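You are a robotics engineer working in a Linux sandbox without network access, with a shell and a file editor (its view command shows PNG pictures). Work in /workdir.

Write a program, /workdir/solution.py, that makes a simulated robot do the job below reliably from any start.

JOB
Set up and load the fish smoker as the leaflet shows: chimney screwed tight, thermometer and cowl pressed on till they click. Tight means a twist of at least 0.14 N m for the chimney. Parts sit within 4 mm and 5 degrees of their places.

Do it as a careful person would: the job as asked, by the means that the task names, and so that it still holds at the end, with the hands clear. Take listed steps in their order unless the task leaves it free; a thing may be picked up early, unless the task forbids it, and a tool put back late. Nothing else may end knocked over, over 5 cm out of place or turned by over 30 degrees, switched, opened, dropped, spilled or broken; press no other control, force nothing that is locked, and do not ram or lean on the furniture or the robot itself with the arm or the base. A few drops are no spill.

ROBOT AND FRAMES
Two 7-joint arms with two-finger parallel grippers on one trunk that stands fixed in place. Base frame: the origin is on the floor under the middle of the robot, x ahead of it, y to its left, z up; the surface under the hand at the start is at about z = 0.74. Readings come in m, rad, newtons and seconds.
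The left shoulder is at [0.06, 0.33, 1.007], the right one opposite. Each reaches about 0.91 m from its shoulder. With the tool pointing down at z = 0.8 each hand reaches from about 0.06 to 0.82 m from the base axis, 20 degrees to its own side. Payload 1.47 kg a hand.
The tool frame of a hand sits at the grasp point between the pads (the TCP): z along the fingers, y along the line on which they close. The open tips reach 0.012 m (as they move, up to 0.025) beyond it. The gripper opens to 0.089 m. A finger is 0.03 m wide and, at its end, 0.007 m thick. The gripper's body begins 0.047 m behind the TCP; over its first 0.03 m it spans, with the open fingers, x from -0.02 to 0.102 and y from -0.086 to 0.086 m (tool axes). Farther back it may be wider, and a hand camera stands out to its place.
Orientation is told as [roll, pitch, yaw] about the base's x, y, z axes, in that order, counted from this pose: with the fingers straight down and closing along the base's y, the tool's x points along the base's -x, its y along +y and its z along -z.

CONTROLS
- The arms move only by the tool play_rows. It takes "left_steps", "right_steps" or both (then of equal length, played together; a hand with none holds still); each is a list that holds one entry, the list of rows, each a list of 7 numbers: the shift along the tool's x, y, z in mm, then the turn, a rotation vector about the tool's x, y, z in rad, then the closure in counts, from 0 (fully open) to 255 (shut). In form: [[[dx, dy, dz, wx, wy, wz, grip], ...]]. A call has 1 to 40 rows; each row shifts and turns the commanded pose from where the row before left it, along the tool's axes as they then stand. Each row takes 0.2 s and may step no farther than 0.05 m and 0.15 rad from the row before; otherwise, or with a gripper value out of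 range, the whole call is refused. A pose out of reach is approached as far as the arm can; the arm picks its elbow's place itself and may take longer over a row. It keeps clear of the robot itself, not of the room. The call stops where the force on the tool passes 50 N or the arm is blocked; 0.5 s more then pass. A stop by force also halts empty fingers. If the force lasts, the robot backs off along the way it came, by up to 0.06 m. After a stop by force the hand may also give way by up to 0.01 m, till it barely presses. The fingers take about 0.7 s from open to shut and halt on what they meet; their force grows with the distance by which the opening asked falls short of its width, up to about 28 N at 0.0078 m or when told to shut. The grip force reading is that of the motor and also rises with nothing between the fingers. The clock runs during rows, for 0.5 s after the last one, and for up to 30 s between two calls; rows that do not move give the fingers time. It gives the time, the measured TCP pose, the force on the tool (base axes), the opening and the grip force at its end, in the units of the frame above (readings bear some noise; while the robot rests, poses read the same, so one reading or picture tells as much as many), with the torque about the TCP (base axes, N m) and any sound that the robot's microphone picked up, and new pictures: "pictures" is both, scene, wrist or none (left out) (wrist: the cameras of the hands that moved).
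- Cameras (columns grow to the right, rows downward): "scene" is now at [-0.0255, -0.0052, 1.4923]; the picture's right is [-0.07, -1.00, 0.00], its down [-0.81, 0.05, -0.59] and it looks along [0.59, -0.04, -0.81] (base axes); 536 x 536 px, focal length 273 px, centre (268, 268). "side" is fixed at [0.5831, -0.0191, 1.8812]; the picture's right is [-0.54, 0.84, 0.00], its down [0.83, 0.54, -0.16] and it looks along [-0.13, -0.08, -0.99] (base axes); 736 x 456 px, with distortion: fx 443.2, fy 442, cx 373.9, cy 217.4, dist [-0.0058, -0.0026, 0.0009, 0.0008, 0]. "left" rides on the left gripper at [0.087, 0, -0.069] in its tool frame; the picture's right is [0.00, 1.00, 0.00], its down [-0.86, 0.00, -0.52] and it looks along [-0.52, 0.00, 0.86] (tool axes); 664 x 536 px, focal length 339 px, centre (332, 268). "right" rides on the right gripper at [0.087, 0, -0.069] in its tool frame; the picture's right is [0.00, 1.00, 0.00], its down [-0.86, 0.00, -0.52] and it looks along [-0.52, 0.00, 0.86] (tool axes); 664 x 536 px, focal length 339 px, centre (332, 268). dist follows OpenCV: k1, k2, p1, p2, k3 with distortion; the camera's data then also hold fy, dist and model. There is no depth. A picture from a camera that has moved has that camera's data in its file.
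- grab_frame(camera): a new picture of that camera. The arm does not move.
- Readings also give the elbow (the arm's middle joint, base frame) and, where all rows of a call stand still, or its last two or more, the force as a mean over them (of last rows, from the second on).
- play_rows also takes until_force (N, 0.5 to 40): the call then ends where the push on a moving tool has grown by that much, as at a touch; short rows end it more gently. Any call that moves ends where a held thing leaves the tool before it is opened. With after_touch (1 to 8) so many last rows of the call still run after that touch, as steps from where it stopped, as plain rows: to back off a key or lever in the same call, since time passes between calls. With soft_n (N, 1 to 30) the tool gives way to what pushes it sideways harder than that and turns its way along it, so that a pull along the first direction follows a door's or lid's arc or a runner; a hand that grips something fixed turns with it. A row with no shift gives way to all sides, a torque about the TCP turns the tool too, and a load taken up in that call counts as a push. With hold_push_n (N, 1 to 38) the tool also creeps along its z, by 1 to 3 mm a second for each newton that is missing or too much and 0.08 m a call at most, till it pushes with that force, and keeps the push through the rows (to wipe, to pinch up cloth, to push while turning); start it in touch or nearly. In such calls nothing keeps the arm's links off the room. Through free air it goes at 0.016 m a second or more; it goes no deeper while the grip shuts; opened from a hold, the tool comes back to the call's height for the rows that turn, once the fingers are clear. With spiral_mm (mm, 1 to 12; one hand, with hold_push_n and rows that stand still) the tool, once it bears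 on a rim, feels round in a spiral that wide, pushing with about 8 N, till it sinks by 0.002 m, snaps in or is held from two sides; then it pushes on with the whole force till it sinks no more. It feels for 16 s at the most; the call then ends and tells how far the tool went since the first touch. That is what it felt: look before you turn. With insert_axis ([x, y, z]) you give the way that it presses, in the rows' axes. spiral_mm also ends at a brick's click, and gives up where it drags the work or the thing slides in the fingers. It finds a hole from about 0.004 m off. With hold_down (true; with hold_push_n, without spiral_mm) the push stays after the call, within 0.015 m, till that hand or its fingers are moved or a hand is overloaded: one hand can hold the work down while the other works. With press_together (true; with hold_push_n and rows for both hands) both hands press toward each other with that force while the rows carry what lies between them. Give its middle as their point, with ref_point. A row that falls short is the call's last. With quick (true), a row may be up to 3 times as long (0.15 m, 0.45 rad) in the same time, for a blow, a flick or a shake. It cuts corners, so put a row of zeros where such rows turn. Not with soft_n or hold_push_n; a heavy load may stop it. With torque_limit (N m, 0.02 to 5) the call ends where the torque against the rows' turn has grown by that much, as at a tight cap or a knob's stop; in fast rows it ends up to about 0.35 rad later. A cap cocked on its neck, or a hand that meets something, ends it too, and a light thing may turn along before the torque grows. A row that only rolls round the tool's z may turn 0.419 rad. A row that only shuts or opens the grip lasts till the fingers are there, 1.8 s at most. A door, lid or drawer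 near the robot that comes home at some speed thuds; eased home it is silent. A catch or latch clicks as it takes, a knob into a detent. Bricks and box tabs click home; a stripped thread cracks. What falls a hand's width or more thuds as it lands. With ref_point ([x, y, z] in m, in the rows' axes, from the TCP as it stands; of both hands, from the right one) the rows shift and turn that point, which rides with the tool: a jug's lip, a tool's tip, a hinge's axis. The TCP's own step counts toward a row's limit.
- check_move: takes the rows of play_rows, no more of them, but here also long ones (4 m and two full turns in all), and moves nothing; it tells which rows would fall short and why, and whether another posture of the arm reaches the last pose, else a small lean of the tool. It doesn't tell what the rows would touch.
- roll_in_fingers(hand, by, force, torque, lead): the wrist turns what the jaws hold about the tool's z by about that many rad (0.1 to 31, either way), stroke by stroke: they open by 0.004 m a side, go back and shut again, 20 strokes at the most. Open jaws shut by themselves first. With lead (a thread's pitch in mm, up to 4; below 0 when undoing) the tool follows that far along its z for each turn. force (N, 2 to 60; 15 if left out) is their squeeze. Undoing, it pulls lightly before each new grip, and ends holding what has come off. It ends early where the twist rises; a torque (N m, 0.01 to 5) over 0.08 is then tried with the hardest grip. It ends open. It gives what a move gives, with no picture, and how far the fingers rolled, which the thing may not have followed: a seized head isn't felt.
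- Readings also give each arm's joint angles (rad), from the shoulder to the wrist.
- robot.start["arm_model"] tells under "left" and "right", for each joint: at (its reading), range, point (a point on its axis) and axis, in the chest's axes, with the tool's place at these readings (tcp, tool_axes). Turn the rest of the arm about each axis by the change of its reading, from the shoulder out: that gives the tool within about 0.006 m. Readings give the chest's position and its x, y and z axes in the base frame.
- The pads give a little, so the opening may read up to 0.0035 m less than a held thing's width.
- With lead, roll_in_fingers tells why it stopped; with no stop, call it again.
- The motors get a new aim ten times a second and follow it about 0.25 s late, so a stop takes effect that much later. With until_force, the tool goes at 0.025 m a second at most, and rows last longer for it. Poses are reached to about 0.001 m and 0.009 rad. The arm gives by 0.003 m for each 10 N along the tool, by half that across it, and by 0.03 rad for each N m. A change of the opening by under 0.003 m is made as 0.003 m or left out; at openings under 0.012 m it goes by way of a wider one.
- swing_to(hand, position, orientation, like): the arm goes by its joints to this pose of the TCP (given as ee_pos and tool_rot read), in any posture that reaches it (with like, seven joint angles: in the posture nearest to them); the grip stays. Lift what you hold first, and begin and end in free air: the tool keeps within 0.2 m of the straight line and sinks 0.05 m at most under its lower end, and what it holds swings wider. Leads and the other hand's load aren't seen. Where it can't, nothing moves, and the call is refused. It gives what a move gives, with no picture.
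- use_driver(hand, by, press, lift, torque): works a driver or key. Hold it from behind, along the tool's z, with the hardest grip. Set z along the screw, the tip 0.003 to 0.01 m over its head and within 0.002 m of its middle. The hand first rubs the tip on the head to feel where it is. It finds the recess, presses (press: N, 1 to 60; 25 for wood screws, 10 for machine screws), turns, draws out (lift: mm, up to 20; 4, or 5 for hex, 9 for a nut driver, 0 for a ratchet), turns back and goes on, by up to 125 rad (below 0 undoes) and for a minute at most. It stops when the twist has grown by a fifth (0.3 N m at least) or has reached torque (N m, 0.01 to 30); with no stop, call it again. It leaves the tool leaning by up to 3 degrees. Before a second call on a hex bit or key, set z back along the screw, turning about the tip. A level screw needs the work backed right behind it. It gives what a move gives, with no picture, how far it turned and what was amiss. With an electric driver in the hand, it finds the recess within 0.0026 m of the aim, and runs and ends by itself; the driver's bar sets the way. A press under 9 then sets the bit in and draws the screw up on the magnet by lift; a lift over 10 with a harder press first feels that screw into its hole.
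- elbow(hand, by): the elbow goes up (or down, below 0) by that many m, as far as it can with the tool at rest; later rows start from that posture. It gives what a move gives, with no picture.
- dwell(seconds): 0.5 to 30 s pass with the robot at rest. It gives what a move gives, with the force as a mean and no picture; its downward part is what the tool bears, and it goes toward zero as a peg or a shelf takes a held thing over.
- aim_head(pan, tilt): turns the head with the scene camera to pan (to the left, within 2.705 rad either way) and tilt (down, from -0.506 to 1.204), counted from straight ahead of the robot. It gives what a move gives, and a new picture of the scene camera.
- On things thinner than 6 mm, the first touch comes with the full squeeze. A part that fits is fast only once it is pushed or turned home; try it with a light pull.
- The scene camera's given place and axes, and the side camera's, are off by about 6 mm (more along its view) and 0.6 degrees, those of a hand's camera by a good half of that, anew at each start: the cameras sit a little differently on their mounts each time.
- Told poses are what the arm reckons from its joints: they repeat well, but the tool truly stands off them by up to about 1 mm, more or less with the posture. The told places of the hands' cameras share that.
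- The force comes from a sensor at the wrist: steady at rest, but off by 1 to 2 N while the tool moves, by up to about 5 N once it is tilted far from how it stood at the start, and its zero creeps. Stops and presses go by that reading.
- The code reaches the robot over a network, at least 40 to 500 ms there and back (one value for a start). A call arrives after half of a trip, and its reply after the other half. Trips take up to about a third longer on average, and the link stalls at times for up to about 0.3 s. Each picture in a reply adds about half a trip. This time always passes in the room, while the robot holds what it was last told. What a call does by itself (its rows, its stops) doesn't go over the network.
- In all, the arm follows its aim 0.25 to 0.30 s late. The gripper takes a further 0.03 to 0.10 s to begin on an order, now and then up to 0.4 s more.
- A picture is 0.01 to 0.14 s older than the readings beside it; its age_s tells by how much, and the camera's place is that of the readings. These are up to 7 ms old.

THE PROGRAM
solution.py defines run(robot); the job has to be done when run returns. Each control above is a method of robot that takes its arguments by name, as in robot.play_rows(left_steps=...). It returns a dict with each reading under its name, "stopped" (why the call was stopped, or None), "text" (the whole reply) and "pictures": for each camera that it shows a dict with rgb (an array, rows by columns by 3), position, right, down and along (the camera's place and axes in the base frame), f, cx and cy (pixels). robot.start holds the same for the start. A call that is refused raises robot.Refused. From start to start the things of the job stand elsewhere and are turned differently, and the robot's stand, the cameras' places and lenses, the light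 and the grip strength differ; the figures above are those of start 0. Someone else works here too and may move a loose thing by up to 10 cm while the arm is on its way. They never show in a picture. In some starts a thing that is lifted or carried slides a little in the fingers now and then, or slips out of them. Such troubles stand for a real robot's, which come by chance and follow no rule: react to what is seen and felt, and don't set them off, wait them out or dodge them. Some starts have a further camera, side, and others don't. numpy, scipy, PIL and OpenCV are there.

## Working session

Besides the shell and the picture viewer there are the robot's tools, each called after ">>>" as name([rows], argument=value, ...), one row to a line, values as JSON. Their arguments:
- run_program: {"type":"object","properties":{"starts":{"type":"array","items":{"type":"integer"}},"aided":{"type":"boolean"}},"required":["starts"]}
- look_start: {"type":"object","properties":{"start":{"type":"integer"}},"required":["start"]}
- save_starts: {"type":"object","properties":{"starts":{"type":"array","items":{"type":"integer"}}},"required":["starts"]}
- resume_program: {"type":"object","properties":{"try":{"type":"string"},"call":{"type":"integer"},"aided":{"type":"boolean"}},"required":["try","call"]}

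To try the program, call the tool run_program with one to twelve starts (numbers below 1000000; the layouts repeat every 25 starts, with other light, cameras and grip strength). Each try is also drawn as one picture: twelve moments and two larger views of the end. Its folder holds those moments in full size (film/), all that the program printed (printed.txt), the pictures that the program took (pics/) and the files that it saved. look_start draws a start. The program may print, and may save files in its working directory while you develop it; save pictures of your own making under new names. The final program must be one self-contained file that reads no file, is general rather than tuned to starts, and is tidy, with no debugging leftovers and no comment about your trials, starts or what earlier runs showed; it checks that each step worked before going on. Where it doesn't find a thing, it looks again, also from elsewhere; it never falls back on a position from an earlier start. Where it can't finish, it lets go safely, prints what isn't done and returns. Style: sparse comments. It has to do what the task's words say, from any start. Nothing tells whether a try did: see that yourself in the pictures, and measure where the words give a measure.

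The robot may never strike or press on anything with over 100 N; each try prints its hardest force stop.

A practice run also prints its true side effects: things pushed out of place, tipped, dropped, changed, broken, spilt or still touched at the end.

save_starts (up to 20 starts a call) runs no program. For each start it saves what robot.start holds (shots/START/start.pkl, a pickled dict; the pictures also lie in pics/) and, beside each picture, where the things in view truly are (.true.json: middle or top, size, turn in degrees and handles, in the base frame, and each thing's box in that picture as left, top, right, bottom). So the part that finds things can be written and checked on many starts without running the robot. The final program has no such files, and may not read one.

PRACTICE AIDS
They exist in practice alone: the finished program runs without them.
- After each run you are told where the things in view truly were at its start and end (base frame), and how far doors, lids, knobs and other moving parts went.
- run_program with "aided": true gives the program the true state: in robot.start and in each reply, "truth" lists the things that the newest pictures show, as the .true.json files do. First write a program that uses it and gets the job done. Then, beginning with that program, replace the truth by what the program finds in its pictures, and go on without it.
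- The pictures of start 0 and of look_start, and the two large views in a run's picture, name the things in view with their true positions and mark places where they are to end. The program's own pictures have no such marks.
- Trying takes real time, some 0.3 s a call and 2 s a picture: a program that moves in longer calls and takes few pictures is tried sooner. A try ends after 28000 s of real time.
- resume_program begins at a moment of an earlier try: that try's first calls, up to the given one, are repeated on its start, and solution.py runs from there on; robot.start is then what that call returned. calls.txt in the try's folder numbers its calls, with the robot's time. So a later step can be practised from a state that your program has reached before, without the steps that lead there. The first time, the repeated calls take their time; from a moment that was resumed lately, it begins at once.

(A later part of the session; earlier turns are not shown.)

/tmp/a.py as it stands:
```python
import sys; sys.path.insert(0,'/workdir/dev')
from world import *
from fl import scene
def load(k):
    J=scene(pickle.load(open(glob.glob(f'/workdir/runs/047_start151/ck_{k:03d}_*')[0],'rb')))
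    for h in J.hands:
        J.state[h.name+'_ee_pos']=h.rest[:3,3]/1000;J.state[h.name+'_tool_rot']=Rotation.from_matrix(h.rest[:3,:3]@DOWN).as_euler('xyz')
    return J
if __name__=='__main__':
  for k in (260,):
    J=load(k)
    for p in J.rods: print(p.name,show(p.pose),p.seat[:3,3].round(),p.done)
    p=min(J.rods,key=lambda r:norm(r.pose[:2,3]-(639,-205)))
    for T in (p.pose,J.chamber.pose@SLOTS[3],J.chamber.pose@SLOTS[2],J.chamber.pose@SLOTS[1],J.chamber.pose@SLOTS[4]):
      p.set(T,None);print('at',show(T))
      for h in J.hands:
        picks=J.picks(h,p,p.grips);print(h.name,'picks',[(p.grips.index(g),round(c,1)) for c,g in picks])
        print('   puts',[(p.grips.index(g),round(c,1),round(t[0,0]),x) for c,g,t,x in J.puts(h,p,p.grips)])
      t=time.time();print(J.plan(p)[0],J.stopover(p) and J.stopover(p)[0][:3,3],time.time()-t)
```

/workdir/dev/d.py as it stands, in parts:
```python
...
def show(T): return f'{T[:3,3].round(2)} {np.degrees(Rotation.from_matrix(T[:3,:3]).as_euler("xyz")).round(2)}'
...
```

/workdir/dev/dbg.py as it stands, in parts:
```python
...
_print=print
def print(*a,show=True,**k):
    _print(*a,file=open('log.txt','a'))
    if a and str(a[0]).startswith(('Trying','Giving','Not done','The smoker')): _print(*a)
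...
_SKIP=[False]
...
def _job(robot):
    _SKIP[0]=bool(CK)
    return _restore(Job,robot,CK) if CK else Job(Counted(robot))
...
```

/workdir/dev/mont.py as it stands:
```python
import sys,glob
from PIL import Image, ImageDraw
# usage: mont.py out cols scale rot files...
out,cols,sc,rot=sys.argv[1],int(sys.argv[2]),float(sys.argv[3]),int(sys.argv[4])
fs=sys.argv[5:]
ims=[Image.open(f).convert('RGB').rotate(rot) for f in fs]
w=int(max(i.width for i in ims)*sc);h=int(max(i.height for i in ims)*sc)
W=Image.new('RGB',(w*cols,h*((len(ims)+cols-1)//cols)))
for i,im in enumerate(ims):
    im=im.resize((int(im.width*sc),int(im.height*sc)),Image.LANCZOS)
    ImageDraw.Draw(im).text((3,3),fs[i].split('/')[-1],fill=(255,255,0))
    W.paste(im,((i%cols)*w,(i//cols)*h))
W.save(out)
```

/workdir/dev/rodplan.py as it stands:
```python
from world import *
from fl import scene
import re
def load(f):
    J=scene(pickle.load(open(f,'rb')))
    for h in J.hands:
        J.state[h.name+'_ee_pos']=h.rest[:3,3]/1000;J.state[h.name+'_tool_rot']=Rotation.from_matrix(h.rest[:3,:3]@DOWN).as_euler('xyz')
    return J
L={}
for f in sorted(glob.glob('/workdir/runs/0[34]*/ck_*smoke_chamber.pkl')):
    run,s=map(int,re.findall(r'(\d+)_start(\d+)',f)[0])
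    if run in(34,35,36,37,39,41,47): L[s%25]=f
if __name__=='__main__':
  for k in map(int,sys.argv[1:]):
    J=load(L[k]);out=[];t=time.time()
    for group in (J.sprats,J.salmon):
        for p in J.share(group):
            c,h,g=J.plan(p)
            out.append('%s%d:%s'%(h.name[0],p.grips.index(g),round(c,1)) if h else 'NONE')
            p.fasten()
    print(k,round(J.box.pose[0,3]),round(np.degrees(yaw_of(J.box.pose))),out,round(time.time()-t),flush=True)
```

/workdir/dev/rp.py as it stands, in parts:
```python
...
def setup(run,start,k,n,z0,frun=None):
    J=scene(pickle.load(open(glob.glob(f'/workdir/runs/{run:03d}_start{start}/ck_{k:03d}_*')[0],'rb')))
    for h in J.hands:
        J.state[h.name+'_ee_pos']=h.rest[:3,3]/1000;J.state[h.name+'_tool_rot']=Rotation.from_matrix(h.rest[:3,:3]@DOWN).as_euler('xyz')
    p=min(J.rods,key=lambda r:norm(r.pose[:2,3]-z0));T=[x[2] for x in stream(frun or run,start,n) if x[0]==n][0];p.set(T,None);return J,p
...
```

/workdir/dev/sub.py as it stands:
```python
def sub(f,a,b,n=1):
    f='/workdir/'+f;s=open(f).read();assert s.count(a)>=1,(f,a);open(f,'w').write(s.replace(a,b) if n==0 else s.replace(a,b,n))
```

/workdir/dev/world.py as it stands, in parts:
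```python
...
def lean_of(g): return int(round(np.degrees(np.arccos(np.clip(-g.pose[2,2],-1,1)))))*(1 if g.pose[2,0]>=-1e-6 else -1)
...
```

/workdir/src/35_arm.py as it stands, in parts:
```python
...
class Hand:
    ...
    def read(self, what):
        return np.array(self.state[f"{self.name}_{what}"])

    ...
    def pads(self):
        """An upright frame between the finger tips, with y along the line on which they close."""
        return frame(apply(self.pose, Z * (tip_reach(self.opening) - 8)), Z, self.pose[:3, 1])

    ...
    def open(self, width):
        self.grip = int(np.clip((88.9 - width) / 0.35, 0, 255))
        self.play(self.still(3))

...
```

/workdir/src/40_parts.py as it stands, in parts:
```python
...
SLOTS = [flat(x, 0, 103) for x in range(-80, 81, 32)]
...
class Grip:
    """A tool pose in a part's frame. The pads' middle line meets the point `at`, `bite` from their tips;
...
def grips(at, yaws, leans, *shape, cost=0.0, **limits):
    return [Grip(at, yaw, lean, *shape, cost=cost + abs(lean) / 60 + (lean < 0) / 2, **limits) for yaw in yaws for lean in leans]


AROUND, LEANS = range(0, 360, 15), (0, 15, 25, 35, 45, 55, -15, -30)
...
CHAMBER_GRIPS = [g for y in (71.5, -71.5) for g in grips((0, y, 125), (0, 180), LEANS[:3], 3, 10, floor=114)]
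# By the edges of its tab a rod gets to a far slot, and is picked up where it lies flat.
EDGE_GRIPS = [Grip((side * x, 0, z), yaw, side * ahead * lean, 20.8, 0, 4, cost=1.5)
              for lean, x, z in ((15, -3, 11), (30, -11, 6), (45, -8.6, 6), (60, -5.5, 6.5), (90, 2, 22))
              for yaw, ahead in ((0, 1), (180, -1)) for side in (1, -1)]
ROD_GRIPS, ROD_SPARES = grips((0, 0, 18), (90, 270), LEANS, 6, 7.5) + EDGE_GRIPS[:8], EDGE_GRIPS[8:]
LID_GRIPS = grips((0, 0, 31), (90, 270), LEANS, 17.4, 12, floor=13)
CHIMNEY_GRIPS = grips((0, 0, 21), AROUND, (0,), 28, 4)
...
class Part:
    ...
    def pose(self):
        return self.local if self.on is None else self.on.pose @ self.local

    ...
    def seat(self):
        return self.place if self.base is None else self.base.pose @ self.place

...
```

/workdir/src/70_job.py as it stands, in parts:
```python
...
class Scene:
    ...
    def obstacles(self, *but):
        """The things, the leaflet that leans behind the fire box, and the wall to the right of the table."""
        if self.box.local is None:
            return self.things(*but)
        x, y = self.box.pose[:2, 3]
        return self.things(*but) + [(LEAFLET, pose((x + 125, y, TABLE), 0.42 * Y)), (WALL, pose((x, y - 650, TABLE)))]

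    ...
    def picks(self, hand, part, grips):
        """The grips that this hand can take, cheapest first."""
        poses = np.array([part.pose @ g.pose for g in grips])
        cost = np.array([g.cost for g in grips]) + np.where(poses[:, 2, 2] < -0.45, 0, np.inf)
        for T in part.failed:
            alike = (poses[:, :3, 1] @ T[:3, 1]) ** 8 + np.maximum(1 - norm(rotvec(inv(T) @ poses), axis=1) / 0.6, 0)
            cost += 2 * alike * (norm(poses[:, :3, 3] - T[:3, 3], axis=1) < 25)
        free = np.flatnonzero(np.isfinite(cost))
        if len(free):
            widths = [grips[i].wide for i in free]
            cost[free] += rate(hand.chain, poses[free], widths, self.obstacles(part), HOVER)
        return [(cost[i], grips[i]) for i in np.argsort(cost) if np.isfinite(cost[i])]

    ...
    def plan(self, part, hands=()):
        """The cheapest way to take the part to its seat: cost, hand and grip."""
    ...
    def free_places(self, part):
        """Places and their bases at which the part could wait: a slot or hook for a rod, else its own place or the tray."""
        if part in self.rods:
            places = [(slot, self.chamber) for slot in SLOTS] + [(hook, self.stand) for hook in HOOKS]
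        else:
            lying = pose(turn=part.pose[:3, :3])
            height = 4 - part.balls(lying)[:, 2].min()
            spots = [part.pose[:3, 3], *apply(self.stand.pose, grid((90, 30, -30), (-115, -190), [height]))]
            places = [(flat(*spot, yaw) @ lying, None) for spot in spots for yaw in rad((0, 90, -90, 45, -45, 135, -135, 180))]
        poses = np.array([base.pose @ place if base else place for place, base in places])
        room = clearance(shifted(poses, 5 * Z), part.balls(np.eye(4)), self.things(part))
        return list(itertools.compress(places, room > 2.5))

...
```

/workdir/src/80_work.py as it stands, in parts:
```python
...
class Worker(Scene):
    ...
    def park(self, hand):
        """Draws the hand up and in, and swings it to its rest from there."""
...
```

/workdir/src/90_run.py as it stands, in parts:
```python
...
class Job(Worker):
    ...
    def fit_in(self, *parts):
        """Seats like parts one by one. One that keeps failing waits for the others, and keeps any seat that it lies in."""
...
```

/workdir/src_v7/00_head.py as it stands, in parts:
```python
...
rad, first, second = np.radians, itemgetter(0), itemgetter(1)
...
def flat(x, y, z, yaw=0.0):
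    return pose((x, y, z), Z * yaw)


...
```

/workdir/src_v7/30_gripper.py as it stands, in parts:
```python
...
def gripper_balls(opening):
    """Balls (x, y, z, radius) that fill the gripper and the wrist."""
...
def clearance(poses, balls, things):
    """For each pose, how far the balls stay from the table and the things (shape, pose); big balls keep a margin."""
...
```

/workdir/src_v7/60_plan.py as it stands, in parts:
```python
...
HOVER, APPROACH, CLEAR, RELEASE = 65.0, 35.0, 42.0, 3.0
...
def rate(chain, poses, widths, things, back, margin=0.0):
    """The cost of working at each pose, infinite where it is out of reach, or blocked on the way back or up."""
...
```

```bash
cd /workdir; cut -c1-170 runs/049_start176/log.txt | grep -v locate
```

```text
444/184 1 fit sprat [-1.3 -3.1 -1.4 -0.2  1.2  0. ] 0.72
454/188 2 glance sprat [ 0.4 -0.1 -0.4  0.2 -0.4 -0. ] 0.77
461/191 grip sprat right 22.1 27.9 short -0.0 lean 31 [ 0.4 -0.5  0.3] [ 0.1  0.9  0.5  1.2  0.1  0.8 -1.1]
466/194 3 held sprat [ 0.3  0.   0.7  0.5 -1.   0.3] 0.69
466/194 4 fit chamber [-1.  -0.8 -1.7 -0.3  0.4 -0. ] 0.59
474/197 5 held sprat [ 0.3  0.   0.  -0.1 -0.6 -0.1] 0.8
474/197 6 fit chamber [ 0.5  2.9 -1.9  1.   0.3  0. ] 0.5
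479/199 down sprat [ 0.3  0.6 11.3] [0.03, 0.2, 0.01] [ 0.1  0.  -1.8] stopped in row 7 (right hand): the force
480/201 7 held sprat [ 0.  -0.  -0.1 -0.1 -0.  -0. ] 0.78
480/201 8 fit chamber [ 0.1 -0.9 -1.9  0.3  0.3  0. ] 0.58
485/203 down sprat [-0.5  0.7  9.8] [-0.03, -0.11, -0.13] [-0.2 -0.3 -1.8] stopped in row 8 (right hand): the force
486/205 9 held sprat [-0.   0.   0.1  0.  -0.  -0. ] 0.8
486/205 10 fit chamber [-0.4 -0.8 -2.   0.   0.5 -0.1] 0.59
491/207 down sprat [ 0.5  0.  10.6] [0.23, -0.19, -0.12] [-0.2 -0.3  0.2] stopped in row 7 (right hand): the force
492/209 11 held sprat [-0.  0. -0. -0.  0.  0.] 0.81
492/209 12 fit chamber [ 0.4 -0.1 -2.1 -0.1  0.4  0.1] 0.56
497/211 down sprat [ 0.9 -0.2  9.7] [-0.15, 0.28, 0.16] [ 1.4  0.  -1.7] stopped in row 8 (right hand): the force
498/213 13 held sprat [-0.   0.  -0.  -0.1  0.  -0. ] 0.81
498/213 14 fit chamber [ 0.2 -0.4 -1.9 -0.5  0.3 -0. ] 0.58
503/215 down sprat [ 0.2 -0.2 10.6] [-0.02, -0.06, -0.29] [ 0.2 -0.6 -1. ] stopped in row 9 (right hand): the force
504/217 15 held sprat [-0.   0.2  0.2  0.5  0.1 -0.2] 0.79
504/217 16 fit chamber [-0.1 -0.4 -2.1 -0.7  0.3  0. ] 0.59
509/219 down sprat [ 0.4  0.4 10.2] [0.45, -0.15, 0.11] [ 0.4 -0.3  0. ] stopped in row 8 (right hand): the force
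Trying again: the sprat rod does not go down into its place.
620/271 17 study sprat (array([681.2,  83.7, 836.6]), [-0.0, -0.02, 1.0]) 0.62
651/281 18 fit sprat [ 1.4  1.2  0.8  0.8 -0.1 -0.1] 0.68
660/285 19 glance sprat [-0.5 -0.8 -0.1  0.1  0.7  0. ] 0.75
666/288 grip sprat right 22.1 28.1 short 0.4 lean 31 [ 0.6 -0.6  0. ] [ 0.2  0.9  0.3  1.2  0.3  0.8 -1.3]
672/291 20 held sprat [ 1.4 -0.  -1.2  0.5 -2.1 -0.1] 0.64
672/291 21 fit chamber [ 0.5 -0.5 -1.2 -0.6 -0.1  0.1] 0.63
680/294 22 held sprat [-0.3  0.1  0.7  0.4  0.5  0.3] 0.78
680/294 23 fit chamber [-0.5  2.3 -1.9  0.6  0.3 -0.1] 0.54
684/296 down sprat [ 0.6  0.  10.2] [0.15, -0.03, 0.15] [ 0.6 -0.3 -1.4] stopped in row 8 (right hand): the force
686/298 24 held sprat [-0.  0. -0. -0.  0. -0.] 0.76
686/298 25 fit chamber [-0.  -0.9 -2.2 -0.1  0.4 -0. ] 0.56
690/300 down sprat [0.2 0.6 9.7] [-0.16, -0.18, 0.06] [ 0.1 -0.4 -1.5] stopped in row 8 (right hand): the force
692/302 26 held sprat [-0.   0.   0.1 -0.   0.  -0. ] 0.8
692/302 27 fit chamber [-0.1 -0.2 -2.  -0.1  0.4 -0. ] 0.56
696/304 down sprat [-0.2 -0.2 10.1] [-0.01, -0.29, 0.04] [-0.6 -0.2 -0.1] stopped in row 7 (right hand): the force
698/306 28 held sprat [ 0.   0.  -0.  -0.1 -0.  -0. ] 0.79
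698/306 29 fit chamber [ 0.1 -0.6 -2.1 -0.4  0.4  0. ] 0.55
702/308 down sprat [1.2 0.7 8.9] [-0.09, 0.19, 0.03] [ 0.9 -0.5 -2.1] stopped in row 8 (right hand): the force
704/310 30 held sprat [-0.   0.   0.1  0.  -0.  -0. ] 0.78
704/310 31 fit chamber [-0.   1.  -2.1  0.1  0.4 -0. ] 0.58
709/312 down sprat [ 0.5 -0.3 10.2] [-0.27, -0.56, -0.06] [ 0.3 -0.3  0.2] stopped in row 9 (right hand): the force
710/314 32 held sprat [ 0.   0.  -0.1 -0.1  0.  -0. ] 0.77
710/314 33 fit chamber [ 0.  -1.3 -1.9 -0.7  0.3  0. ] 0.56
715/316 down sprat [0.4 0.7 9.5] [0.48, -0.33, -0.16] [ 0.5 -0.6  0. ] stopped in row 9 (right hand): the force
Trying again: the sprat rod does not go down into its place.
754/334 34 fit sprat [ 0.9 -2.7 -1.6  0.5  0.3 -0. ] 0.69
760/338 35 glance sprat [-0.1 -0.1 -0.1 -0.3  0.4 -0. ] 0.7
767/341 grip sprat left 6.0 27.3 short 0.2 lean 26 [1.  0.1 0.6] [-0.1  0.4  0.3  1.9 -0.5  0.4  0.5]
773/344 36 held sprat [-0.2 -0.3 -0.4 -0.9  0.4 -0.2] 0.59
773/344 37 fit chamber [ 1.5  2.9 -1.3  0.2 -0.3  0.2] 0.61
781/347 38 held sprat [ 0.2  0.1  0.2  0.1 -0.5  0.2] 0.67
781/347 39 fit chamber [-0.8 -0.7 -2.  -0.   0.1 -0.1] 0.56
788/349 down sprat [ 0.1 -0.2  0.5] [0.04, 0.04, -0.26] [1.1 0.3 1.3] stopped in row 16 (left hand): the force
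795/355 40 fit chamber [ 0.4  0.6 -1.1  0.3 -0.2 -0. ] 0.57
795/355 41 fit sprat [ 0.2  0.3 -0.6 -0.   0.5  0.1] 0.61
795/355 misfit sprat [ 0.6 -0.6  0.5]
816/366 42 fit sprat [ 1.5 -2.6 -1.3 -0.5 -0.5  0.1] 0.59
822/370 43 glance sprat [-0.2 -0.  -0.4  0.3  0.6 -0. ] 0.72
829/373 grip sprat right 6.0 27.2 short -0.3 lean 45 [ 0.1 -0.2  0. ] [ 0.8  1.   0.   1.1 -0.9  0.8  1.4]
837/377 44 held sprat [ 0.  -0.8 -3.4 -1.2 -0.2 -0.1] 0.71
837/377 45 fit chamber [ 0.3 -4.9 -0.6 -0.6 -0.1  0. ] 0.62
Trying again: staged 1.
941/423 46 study sprat (array([ 702.4, -195.7,  885.7]), [-0.01, 0.01, 1.0]) 0.71
955/428 47 fit sprat [-0.2 -0.4  0.5 -0.2  1.   0.3] 0.66
961/432 48 glance sprat [-0.1 -0.6  1.  -0.7 -0.4  0. ] 0.63
968/435 grip sprat right 6.0 27.3 short 0.0 lean 1 [ 0.  -0.6 -0.1] [ 0.2  0.7 -0.   1.1  0.   1.3  1.6]
970/437 49 held sprat [-0.1  0.3  1.3  0.3  0.2 -0. ] 0.54
970/437 50 fit chamber [-0.   5.1 -1.4  0.4  0.1 -0.1] 0.66
978/440 51 held sprat [ 0.2 -0.3 -0.3 -0.2 -0.4  0. ] 0.55
978/440 52 fit chamber [ 0.1 -0.2 -1.3  0.4 -0.   0. ] 0.52
984/442 down sprat [0.5 0.5 0.7] [-0.55, -0.14, 0.08] [ 0.3 -0.4 -0.1] stopped in row 15 (right hand): the forc
990/447 53 fit chamber [-0.1 -0.8 -1.5  0.3 -0.   0. ] 0.61
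990/447 54 fit sprat [-0.2  0.5 -0.   0.4  0.1 -0.1] 0.63
990/447 misfit sprat [0.9 0.4 0.4]
1000/453 55 fit sprat [ 0.8 -2.4 -2.4  0.2  0.7 -0.1] 0.72
1006/457 56 glance sprat [ 0.7 -0.   0.2 -0.4 -1.   0. ] 0.75
1013/460 grip sprat right 6.0 28.2 short 0.2 lean 35 [ 0.2 -1.1 -0.3] [ 0.7  0.9  0.   1.2 -0.7  0.7  1.2]
1020/463 57 held sprat [-0.2  0.1  0.   0.4  0.4  0.1] 0.63
1020/463 58 fit chamber [ 0.5 -4.1 -0.7 -0.6 -0.2  0.1] 0.6
Trying again: staged 2.
1127/513 59 study sprat (array([681.3,  83.8, 836.2]), [-0.0, -0.02, 1.0]) 0.65
1162/523 60 fit sprat [-0.1  0.1 -0.2 -0.5  0.1 -0.1] 0.72
1167/527 61 glance sprat [ 0.1  0.4  0.2  0.1  0.1 -0. ] 0.72
1174/530 grip sprat right 6.0 27.2 short -0.1 lean 25 [ 0.4 -0.7 -0.1] [ 0.3  0.9  0.6  1.2 -0.9  0.9  1.2]
1183/534 62 held sprat [-0.2  0.3  0.1  0.5  0.4 -0. ] 0.61
1183/534 63 fit chamber [ 4.  -3.9 -1.3 -0.6 -0.2 -0. ] 0.6
1190/537 64 held sprat [ 0.   0.   0.   0.1 -0.   0. ] 0.68
1190/537 65 fit chamber [-0.1  0.8 -1.4 -0.4 -0.1  0.2] 0.47
1196/539 down sprat [0.4 0.8 0.3] [-0.26, 0.25, -0.12] [ 0.1 -0.4  0.2] stopped in row 15 (right hand): the forc
1210/547 66 fit sprat [-0.7  0.3 -0.7  0.6  1.2  0. ] 0.71
1215/551 67 glance sprat [ 0.6  0.4 -0.2 -0.1 -0.9  0. ] 0.69
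1222/554 grip sprat right 22.1 27.6 short -0.4 lean 16 [ 0.6 -0.8  0.1] [-0.1  0.2  0.3  2.1 -0.1  0.6  0.1]
1225/556 68 held sprat [ 1.7 -0.3 -0.5 -0.4 -2.9 -0.2] 0.5
1225/556 69 fit chamber [-1.3  1.2 -1.9 -0.2  0.3 -0.3] 0.7
1233/559 70 held sprat [-0.2  0.   0.1  0.   0.7  0.1] 0.7
1233/559 71 fit chamber [ 0.4  1.3 -2.1  0.3  0.5  0.1] 0.56
1239/561 down sprat [-0.5  0.1  0.1] [0.35, -0.47, -0.04] [ 0.2 -0.4  0. ] stopped in row 17 (right hand): the forc
1245/566 72 fit chamber [ 0.3 -1.  -1.9 -0.1  0.3  0. ] 0.6
1245/566 73 fit sprat [ 0.4 -0.1 -0.3  0.3 -0.7  0.1] 0.69
1245/566 misfit sprat [0.7 0.1 0.7]
1324/603 74 study sprat (array([ 701.2, -195. ,  885.7]), [-0.0, 0.01, 1.0]) 0.67
1339/608 75 fit sprat [-0.  -0.5  0.9 -0.5  0.2  0.3] 0.67
1344/612 76 glance sprat [-0.1  0.4 -0.1 -0.1 -0.4  0. ] 0.65
1351/615 grip sprat right 6.0 27.1 short 0.7 lean 1 [ 0.1 -0.3 -0.4] [ 0.3  0.7 -0.1  1.2  0.   1.3  1.6]
1354/617 77 held sprat [-0.1 -0.3 -1.2 -1.2  0.1  0.2] 0.48
1354/617 78 fit chamber [ 1.5  2.  -1.4  0.4 -0.1 -0.1] 0.65
1362/620 79 held sprat [ 0.1 -0.1  0.   0.1 -0.3 -0.2] 0.47
1362/620 80 fit chamber [-0.  -0.3 -1.6  0.4 -0.  -0.1] 0.56
1368/622 down sprat [ 0.6  1.2 -0.7] [0.36, 0.11, 0.19] [-0.1 -1.6  4.3] 
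1376/628 81 fit chamber [-0.3 -0.3 -1.7  0.3 -0.1  0.1] 0.63
1376/628 82 fit sprat [ 0.4  0.9 -0.1  0.2  0.7 -0.1] 0.62
1376/628 misfit sprat [0.6 0.2 0.7]
1392/635 83 fit salmon [-0.5 -4.9 -1.5 -0.7 -0.1 -0.1] 0.71
1398/639 84 glance salmon [0.2 0.4 0.3 0.5 0.  0. ] 0.67
1405/642 grip salmon right 22.1 27.4 short 0.7 lean 15 [ 0.1 -0.4 -0.2] [ 0.2  0.9  0.5  1.1 -0.2  1.1 -0.9]
1411/645 85 held salmon [ 0.1  0.1  1.7  0.3 -0.4  0.3] 0.51
1411/645 86 fit chamber [-2.2 -1.6 -1.4 -0.1  0.6  0.1] 0.68
1418/648 87 held salmon [-0.1 -0.  -0.2  0.  -0.4  0.2] 0.66
1418/648 88 fit chamber [ 1.2  1.7 -1.9  0.6  0.3 -0.1] 0.55
1425/650 down salmon [ 0.3 -0.4  0.2] [0.2, -0.01, -0.12] [ 0.4 -0.5  0.6] stopped in row 17 (right hand): the forc
1431/655 89 fit chamber [-0.2 -1.3 -1.7 -0.1  0.3  0. ] 0.55
1431/655 90 fit salmon [ 0.8 -0.8 -0.4 -0.2 -0.2  0.2] 0.66
1431/655 misfit salmon [ 0.7 -0.2  0.2]
1441/661 91 fit salmon [-0.6 -4.  -1.3 -0.7 -0.2 -0.1] 0.69
1447/665 92 glance salmon [ 0.5 -0.3 -0.3  0.3  0.   0. ] 0.62
1455/668 grip salmon right 22.1 27.4 short -0.9 lean 15 [-0.3 -0.8  0. ] [ 0.1  0.8  0.5  1.2 -0.1  1.  -1. ]
1461/671 93 held salmon [ 0.4  0.2 -0.8  0.5 -0.7  0.2] 0.61
1461/671 94 fit chamber [-0.9  0.1 -1.1 -0.1  0.3 -0.1] 0.55
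1468/674 95 held salmon [ 0.1 -0.  -0.2 -0.1 -0.3 -0.1] 0.64
1468/674 96 fit chamber [ 1.6  0.3 -1.5 -0.   0.4  0. ] 0.51
1475/676 down salmon [-0.5  0.5  0.1] [0.23, -0.26, -0.02] [ 1.  -0.2  0.6] stopped in row 16 (right hand): the forc
1480/681 97 fit chamber [-0.5 -0.2 -1.4 -0.1  0.4  0. ] 0.54
1480/681 98 fit salmon [ 0.3 -0.3 -0.3  0.7 -0.5  0.3] 0.66
1480/681 misfit salmon [1.  0.6 0.9]
```

```bash
cd /workdir/runs/049_start176; python ../../dev/mont.py /tmp/m.jpg 2 0.95 0 f003* f005* f007* f008*; cd ../..; python dev/tx.py 049 176 194 212 | cut -c1-200
```

```text
196 play_ r [0.7116,-0.1934,0.928] [-0.014,0.548,-2.983] [0.2,-0.4,-2.1] 0.0221 
198 play_ r [0.7113,-0.1939,0.9261] [0.012,0.555,-2.969] [0.1,-0.4,-2.5] 0.0221 
199 play_ r [0.7118,-0.1937,0.9239] [0.012,0.553,-2.967] [0.1,0.0,-1.8] 0.0221 T
200 play_ r [0.7112,-0.195,0.9311] [0.018,0.562,-2.965] [0.1,0.0,-2.2] 0.0221 
202 play_ r [0.7114,-0.1948,0.9256] [0.004,0.559,-2.974] [0.0,-0.2,-2.1] 0.0221 
203 play_ r [0.7109,-0.1943,0.9226] [0.002,0.559,-2.974] [-0.2,-0.3,-1.8] 0.0221 T
204 play_ r [0.7118,-0.1951,0.9314] [-0.003,0.552,-2.969] [0.2,-0.4,-2.2] 0.0221 
206 play_ r [0.7133,-0.1944,0.9258] [-0.007,0.562,-2.979] [0.4,-0.3,-2.3] 0.0221 
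207 play_ r [0.7139,-0.1944,0.9233] [-0.009,0.564,-2.981] [-0.2,-0.3,0.2] 0.0221 T
208 play_ r [0.7128,-0.194,0.9302] [0.0,0.559,-2.976] [0.1,-0.6,-2.1] 0.0221 
210 play_ r [0.7099,-0.1956,0.9261] [-0.003,0.552,-2.97] [0.2,-0.3,-2.3] 0.0221 
211 play_ r [0.7103,-0.1954,0.9223] [-0.005,0.552,-2.972] [1.4,0.0,-1.7] 0.0221 T
212 play_ r [0.709,-0.1954,0.9301] [-0.009,0.562,-2.974] [0.2,-0.2,-2.4] 0.0221 
```

View /tmp/m.jpg

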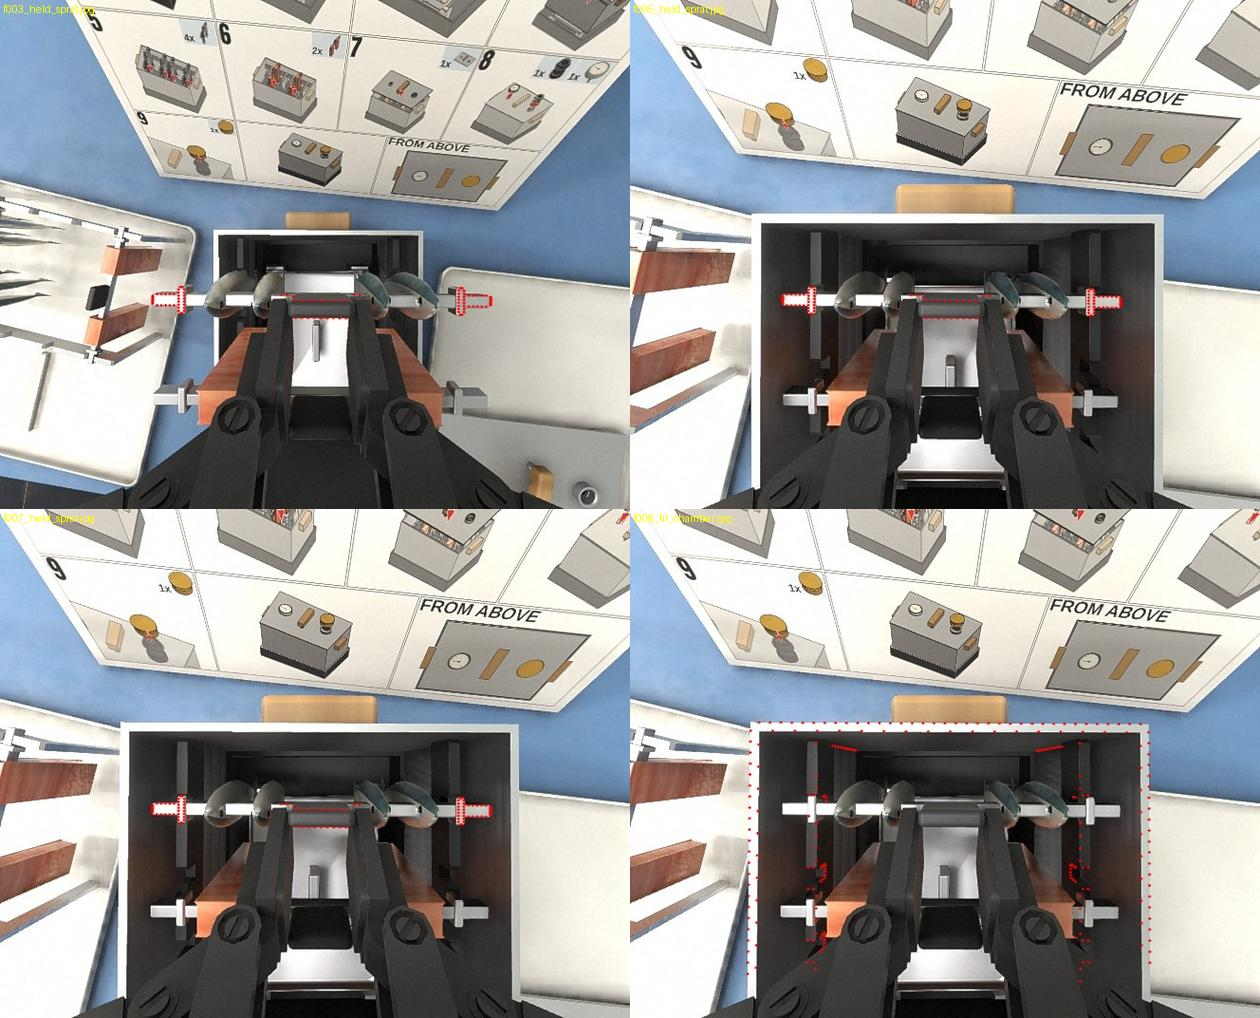

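```bash
cd /workdir; cat > /tmp/e.py <<'E'
exec(open('/workdir/dev/sub.py').read())
sub('src/40_parts.py','''# By the edges of its tab a rod gets to a far slot, and is picked up where it lies flat.
EDGE_GRIPS = [Grip((side * x, 0, z), yaw, side * ahead * lean, 20.8, 0, 4, cost=1.5)
              for lean, x, z in ((15, -3, 11), (30, -11, 6), (45, -8.6, 6), (60, -5.5, 6.5), (90, 2, 22))
              for yaw, ahead in ((0, 1), (180, -1)) for side in (1, -1)]
ROD_GRIPS, ROD_SPARES = grips((0, 0, 18), (90, 270), LEANS, 6, 7.5) + EDGE_GRIPS[:8], EDGE_GRIPS[8:]
''','''ROD_GRIPS = [*grips((0, 0, 18), (90, 270), LEANS, 6, 7.5), *grips((0, 0, 19), (0, 180), (15, 30), 20.8, 7, 4, cost=1.5)]
# A rod that lies flat is taken by the edges of its tab, with the corners of the pads.
ROD_SPARES = [Grip((side * x, 0, z), yaw, side * ahead * lean, 20.8, 0, 4, cost=1) for yaw, ahead in ((0, 1), (180, -1))
              for side in (1, -1) for lean, x, z in ((15, -3, 11), (30, -11, 6), (45, -8.6, 6), (60, -5.5, 6.5), (90, 2, 22))]
''')
sub('src/70_job.py','''        """The grips that this hand can take, cheapest first."""
        poses = np.array([part.pose @ g.pose for g in grips])
''','''        """The grips that this hand can take, cheapest first. The fingers must not close on a second rod."""
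        poses, things = np.array([part.pose @ g.pose for g in grips]), self.obstacles(part)
''')
sub('src/70_job.py','''        free = np.flatnonzero(np.isfinite(cost))
        if len(free):
            widths = [grips[i].wide for i in free]
            cost[free] += rate(hand.chain, poses[free], widths, self.obstacles(part), HOVER)
''','''        if part in self.rods:
            cost[[clearance(T, gripper_balls(g.width - 3), things)[0] < -0.5 for T, g in zip(poses, grips)]] = np.inf
        free = np.flatnonzero(np.isfinite(cost))
        if len(free):
            cost[free] += rate(hand.chain, poses[free], [grips[i].wide for i in free], things, HOVER)
''')
E
python /tmp/e.py; cd dev; cat > /tmp/b.py <<'E'
import sys; sys.path.insert(0,'/tmp')
from a import *
J=load(172)
p=J.sprats[3];h=J.hands[1]
for G in (p.grips,p.spares):
  print([ (lean_of(g),round(clearance(p.pose@g.pose,gripper_balls(g.width-3),J.obstacles(p))[0],1),round(clearance(p.pose@g.pose,gripper_balls(g.wide),[(p.shape,p.pose)])[0],1)) for g in G])
for q in J.sprats:
  q.place=SLOTS[0];c,h,g=J.plan(q);print(q.seat[:3,3],c,h and h.name,g and q.grips.index(g))
E
python /tmp/b.py | sed 's/np.float64//g'; python rodplan.py 1 19 18
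```

```text
[(0, (24.7), (4.6)), (15, (23.5), (3.8)), (25, (22.7), (4.4)), (35, (22.1), (5.1)), (45, (21.7), (4.3)), (55, (21.6), (4.2)), (-15, (23.5), (3.8)), (-30, (7.1), (5.0)), (0, (24.7), (4.6)), (15, (23.5), (3.8)), (25, (22.7), (4.4)), (35, (22.1), (5.1)), (45, (-10.8), (4.3)), (55, (-56.8), (4.2)), (-15, (23.5), (3.8)), (-30, (22.3), (5.0)), (15, (18.6), (2.1)), (30, (14.2), (-1.2)), (15, (19.2), (2.1)), (30, (14.2), (-1.2))]
[(15, (13.8), (1.9)), (30, (-0.3), (0.7)), (45, (-1.7), (-0.3)), (60, (-11.4), (-2.7)), (90, (-22.5), (-2.5)), (-15, (14.4), (1.9)), (-30, (-0.3), (0.7)), (-45, (-1.7), (-0.3)), (-60, (-8.2), (-2.7)), (-90, (-37.9), (-2.5)), (-15, (13.8), (1.9)), (-30, (-0.3), (0.7)), (-45, (-1.7), (-0.3)), (-60, (-3.9), (-2.7)), (-90, (-26.0), (-2.5)), (15, (14.4), (1.9)), (30, (-0.3), (0.7)), (45, (-1.7), (-0.3)), (60, (-8.2), (-2.7)), (90, (-37.9), (-2.5))]
[ 734.46 -190.95  887.5 ] inf None None
[ 734.46 -190.95  887.5 ] inf None None
[ 734.46 -190.95  887.5 ] 4.59141538969117 right 19
[ 734.46 -190.95  887.5 ] 4.104976043752482 right 19
1 656 -170 ['r19:4.1', 'l2:2.5', 'r4:1.4', 'r3:1.3', 'r2:3.3', 'r1:0.8'] 10
19 660 -156 ['l3:3.6', 'r4:1.6', 'l2:1.4', 'r3:1.3', 'l3:2.3', 'r2:1.0'] 10
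18 691 -94 ['l3:3.1', 'r3:2.5', 'r3:2.4', 'l3:2.4', 'r2:1.3', 'r2:1.2'] 17
```

```bash
cd /workdir; sed -i 's/gripper_balls(g.width - 3), things/gripper_balls(g.width \/ 2), things/' src/70_job.py; sed -i 's/\*grips((0, 0, 19), (0, 180), (15, 30)/*grips((0, 0, 20), (0, 180), (15, 30)/' src/40_parts.py; sed -i 's/g.width-3/g.width\/2/' /tmp/b.py; cd dev; python /tmp/b.py | sed 's/np.float64//g' | cut -c1-400; cat > /tmp/c.py <<'E'
import sys; sys.path.insert(0,'/workdir/dev')
from rp import *
for run,start,k,n,z0,fr in ((43,218,99,2,(710,178),46),):
    J,p=setup(run,start,k,n,z0,fr);print(show(p.pose));t=time.time();print([(h.name,[(round(c,1),lean_of(g)) for c,g in J.picks(h,p,[*p.grips,*p.spares])]) for h in J.hands],time.time()-t)
E
python /tmp/c.py | sed 's/np.float64//g'
cd ..; cat > dev/only.py <<'E'

def run(robot):
    J=_job(robot);_SKIP[0]=False
    Job.share=_share
    seat=Job.seat
    def flat_cost(c):
        for g in ROD_GRIPS[:16]: g.cost+=c
    def st(J,p):
        flat_cost(20)
        try: seat(J,p)
        finally: flat_cost(-20)
    Job.seat=st
    try:
        J.fit_in(*J.sprats);J.fit_in(*J.salmon)
    except Exception: print(traceback.format_exc());_print(traceback.format_exc())
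    for h in J.hands: J.park(h)
E
CK=$(ls runs/048_start176/ck_*chamber.pkl) ./mk.sh dev/dbg.py dev/only.py
```

```text
[(0, (24.7), (4.6)), (15, (23.5), (3.8)), (25, (22.7), (4.4)), (35, (22.1), (5.1)), (45, (21.7), (4.3)), (55, (21.6), (4.2)), (-15, (23.5), (3.8)), (-30, (7.1), (5.0)), (0, (24.7), (4.6)), (15, (23.5), (3.8)), (25, (22.7), (4.4)), (35, (22.1), (5.1)), (45, (-10.8), (4.3)), (55, (-56.8), (4.2)), (-15, (23.5), (3.8)), (-30, (22.3), (5.0)), (15, (19.1), (3.0)), (30, (14.2), (-0.3)), (15, (19.1), (3.0
[(15, (14.0), (1.9)), (30, (-2.0), (0.7)), (45, (-5.4), (-0.3)), (60, (-11.4), (-2.7)), (90, (-22.5), (-2.5)), (-15, (14.0), (1.9)), (-30, (-2.0), (0.7)), (-45, (-5.4), (-0.3)), (-60, (-8.2), (-2.7)), (-90, (-37.9), (-2.5)), (-15, (14.0), (1.9)), (-30, (-2.0), (0.7)), (-45, (-5.4), (-0.3)), (-60, (-5.4), (-2.7)), (-90, (-26.0), (-2.5)), (15, (14.0), (1.9)), (30, (-2.0), (0.7)), (45, (-5.4), (-0.3)
[ 734.46 -190.95  887.5 ] inf None None
[ 734.46 -190.95  887.5 ] inf None None
[ 734.46 -190.95  887.5 ] 4.578691894514444 right 19
[ 734.46 -190.95  887.5 ] 4.08703287399484 right 19
[713.89 133.95 858.03] [ -0.78 -52.63  91.3 ]
[('left', [((3.3), -90), ((3.3), 90), ((3.7), 60), ((3.7), -60)]), ('right', [((5.7), -15), ((6.2), 15)])] 0.10860729217529297
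```

>>> resume_program(try="048_start176", call=178)

```text
start 176: the program ran to its end; ended at 760 s after 170 calls; force stops 0; side effects: none; picture: runs/050_start176/film.png
truly, at the start (base frame, m): fire box middle [0.656, -0.205, 0.767], turned 10.0 degrees; drip plate middle [0.523, 0.17, 0.764], turned -94.0 degrees; smoke chamber middle [0.686, -0.482, 0.811], turned -87.0 degrees; wood chip pan middle [0.472, 0.038, 0.755], turned -94.0 degrees; wood chip pan middle [0.553, 0.033, 0.755], turned -94.0 degrees; sprat rod middle [0.691, 0.206, 0.81], turned -94.0 degrees; salmon rod middle [0.679, 0.043, 0.814], turned -94.0 degrees; sprat rod middle [0.688, 0.165, 0.81], turned -94.0 degrees; sprat rod middle [0.685, 0.125, 0.81], turned -94.0 degrees; salmon rod middle [0.677, 0.002, 0.814], turned -94.0 degrees; sprat rod middle [0.682, 0.084, 0.81], turned -94.0 degrees; smoker lid middle [0.515, -0.492, 0.764], turned -87.0 degrees; thermometer middle [0.428, -0.04, 0.752], turned 89.0 degrees; chimney middle [0.431, -0.184, 0.763], turned -122.0 degrees; chimney cowl middle [0.474, -0.265, 0.766], turned -88.0 degrees; rod stand middle [0.599, 0.11, 0.792], turned -94.0 degrees
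truly, at the end (base frame, m): fire box middle [0.656, -0.205, 0.767], turned 10.0 degrees; drip plate middle [0.656, -0.204, 0.791], turned -170.0 degrees; smoke chamber middle [0.656, -0.205, 0.852], turned -170.0 degrees; sprat rod middle [0.578, -0.22, 0.86], turned -170.0 degrees; salmon rod middle [0.702, -0.197, 0.864], turned -170.0 degrees; sprat rod middle [0.64, -0.207, 0.86], turned 10.0 degrees; sprat rod middle [0.671, -0.202, 0.86], turned -170.0 degrees; salmon rod middle [0.608, -0.212, 0.864], turned -170.0 degrees; sprat rod middle [0.734, -0.191, 0.86], turned -170.0 degrees; smoker lid middle [0.515, -0.492, 0.764], turned -87.0 degrees; thermometer middle [0.428, -0.041, 0.752], turned 88.0 degrees; chimney middle [0.431, -0.184, 0.763], turned -122.0 degrees; chimney cowl middle [0.474, -0.265, 0.766], turned -88.0 degrees; fittings holder middle [0.472, -0.197, 0.763], turned -88.0 degrees
```

```bash
cd /workdir; cut -c1-150 runs/050_start176/log.txt | grep -E "grip|down|misfit|held"
```

```text
452/191 grip sprat right 22.1 28.0 short 0.3 lean 31 [ 0.5 -0.7 -0.2] [ 0.1  0.9  0.5  1.2  0.1  0.8 -1.1]
458/194 3 held sprat [ 0.5  0.   0.6  0.1 -0.7  0.2] 0.65
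466/197 5 held sprat [ 0.2  0.  -0.1 -0.  -0.3 -0.1] 0.73
472/199 down sprat [ 0.5 -0.   0.4] [0.17, 0.18, -0.1] [ 0.3 -0.6  0.7] stopped in row 17 (right hand): the forc
478/204 misfit sprat [ 0.9 -0.4  0.8]
507/219 grip sprat left 6.0 27.9 short -0.4 lean 26 [1.1 0.3 0.6] [-0.1  0.4  0.3  1.9 -0.5  0.4  0.5]
513/222 11 held sprat [-0.1 -0.2 -0.1 -0.5  0.2 -0.1] 0.59
521/225 13 held sprat [ 0.2  0.1  0.2  0.  -0.4  0.1] 0.65
527/227 down sprat [ 0.5 -0.5  0.6] [-0.56, -0.17, -0.24] [0.7 0.5 1. ] stopped in row 15 (left hand): the force
535/233 misfit sprat [1.1 0.  0.5]
569/251 grip sprat right 6.0 27.1 short 0.4 lean 45 [ 0.2 -0.4 -0.2] [ 0.8  1.   0.1  1.1 -1.   0.7  1.5]
578/255 19 held sprat [ 0.   0.2  1.1  0.7 -0.  -0.1] 0.7
585/258 21 held sprat [ 0.1  0.2  0.9  0.4 -0.2  0. ] 0.75
591/260 down sprat [0.2 0.1 2.5] [-0.59, 0.07, 0.17] [ 0.4 -0.2 -0.7] stopped in row 13 (right hand): the forc
599/266 misfit sprat [ 0.8 -0.6  0.5]
630/281 grip sprat right 22.1 28.0 short 0.5 lean 31 [ 0.  -0.5  2.1] [ 0.2  1.1  0.6  1.  -0.   0.9 -1. ]
636/284 27 held sprat [-0.5 -0.1  0.8 -0.3 -1.3  0.1] 0.66
643/287 29 held sprat [ 0.   0.  -0.2  0.2  0.1  0. ] 0.72
650/289 down sprat [0.2 0.7 0. ] [0.48, 0.16, 0.16] [ 0.5 -0.9  0.4] stopped in row 16 (right hand): the forc
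655/294 misfit sprat [0.7 0.4 1.3]
680/307 grip salmon right 22.1 27.4 short 1.0 lean 15 [-0.2 -0.6  0.6] [ 0.2  1.   0.5  1.  -0.2  1.1 -0.9]
686/310 35 held salmon [ 0.8  0.   1.3 -0.  -1.4  0.6] 0.51
694/313 37 held salmon [ 0.2  0.  -0.1  0.   0.1 -0.1] 0.68
700/315 down salmon [ 0.1 -0.1  0.7] [0.03, 0.19, 0.2] [ 0.4 -0.4  0.5] stopped in row 16 (right hand): the forc
706/320 misfit salmon [0.8 0.3 0.6]
729/333 grip salmon right 22.1 28.0 short -0.8 lean 15 [ 0.5 -0.5  0.2] [ 0.1  0.9  0.5  1.2 -0.1  1.  -1. ]
735/336 43 held salmon [ 0.5  0.1  0.1  0.2 -1.1 -0.1] 0.56
743/339 45 held salmon [ 0.2 -0.  -0.2 -0.1 -0.3 -0.2] 0.63
749/341 down salmon [0.1 0.1 0.1] [0.6, 0.35, 0.17] [ 0.4 -0.7  0. ] stopped in row 15 (right hand): the forc
755/346 misfit salmon [1.3 0.2 0.6]
```

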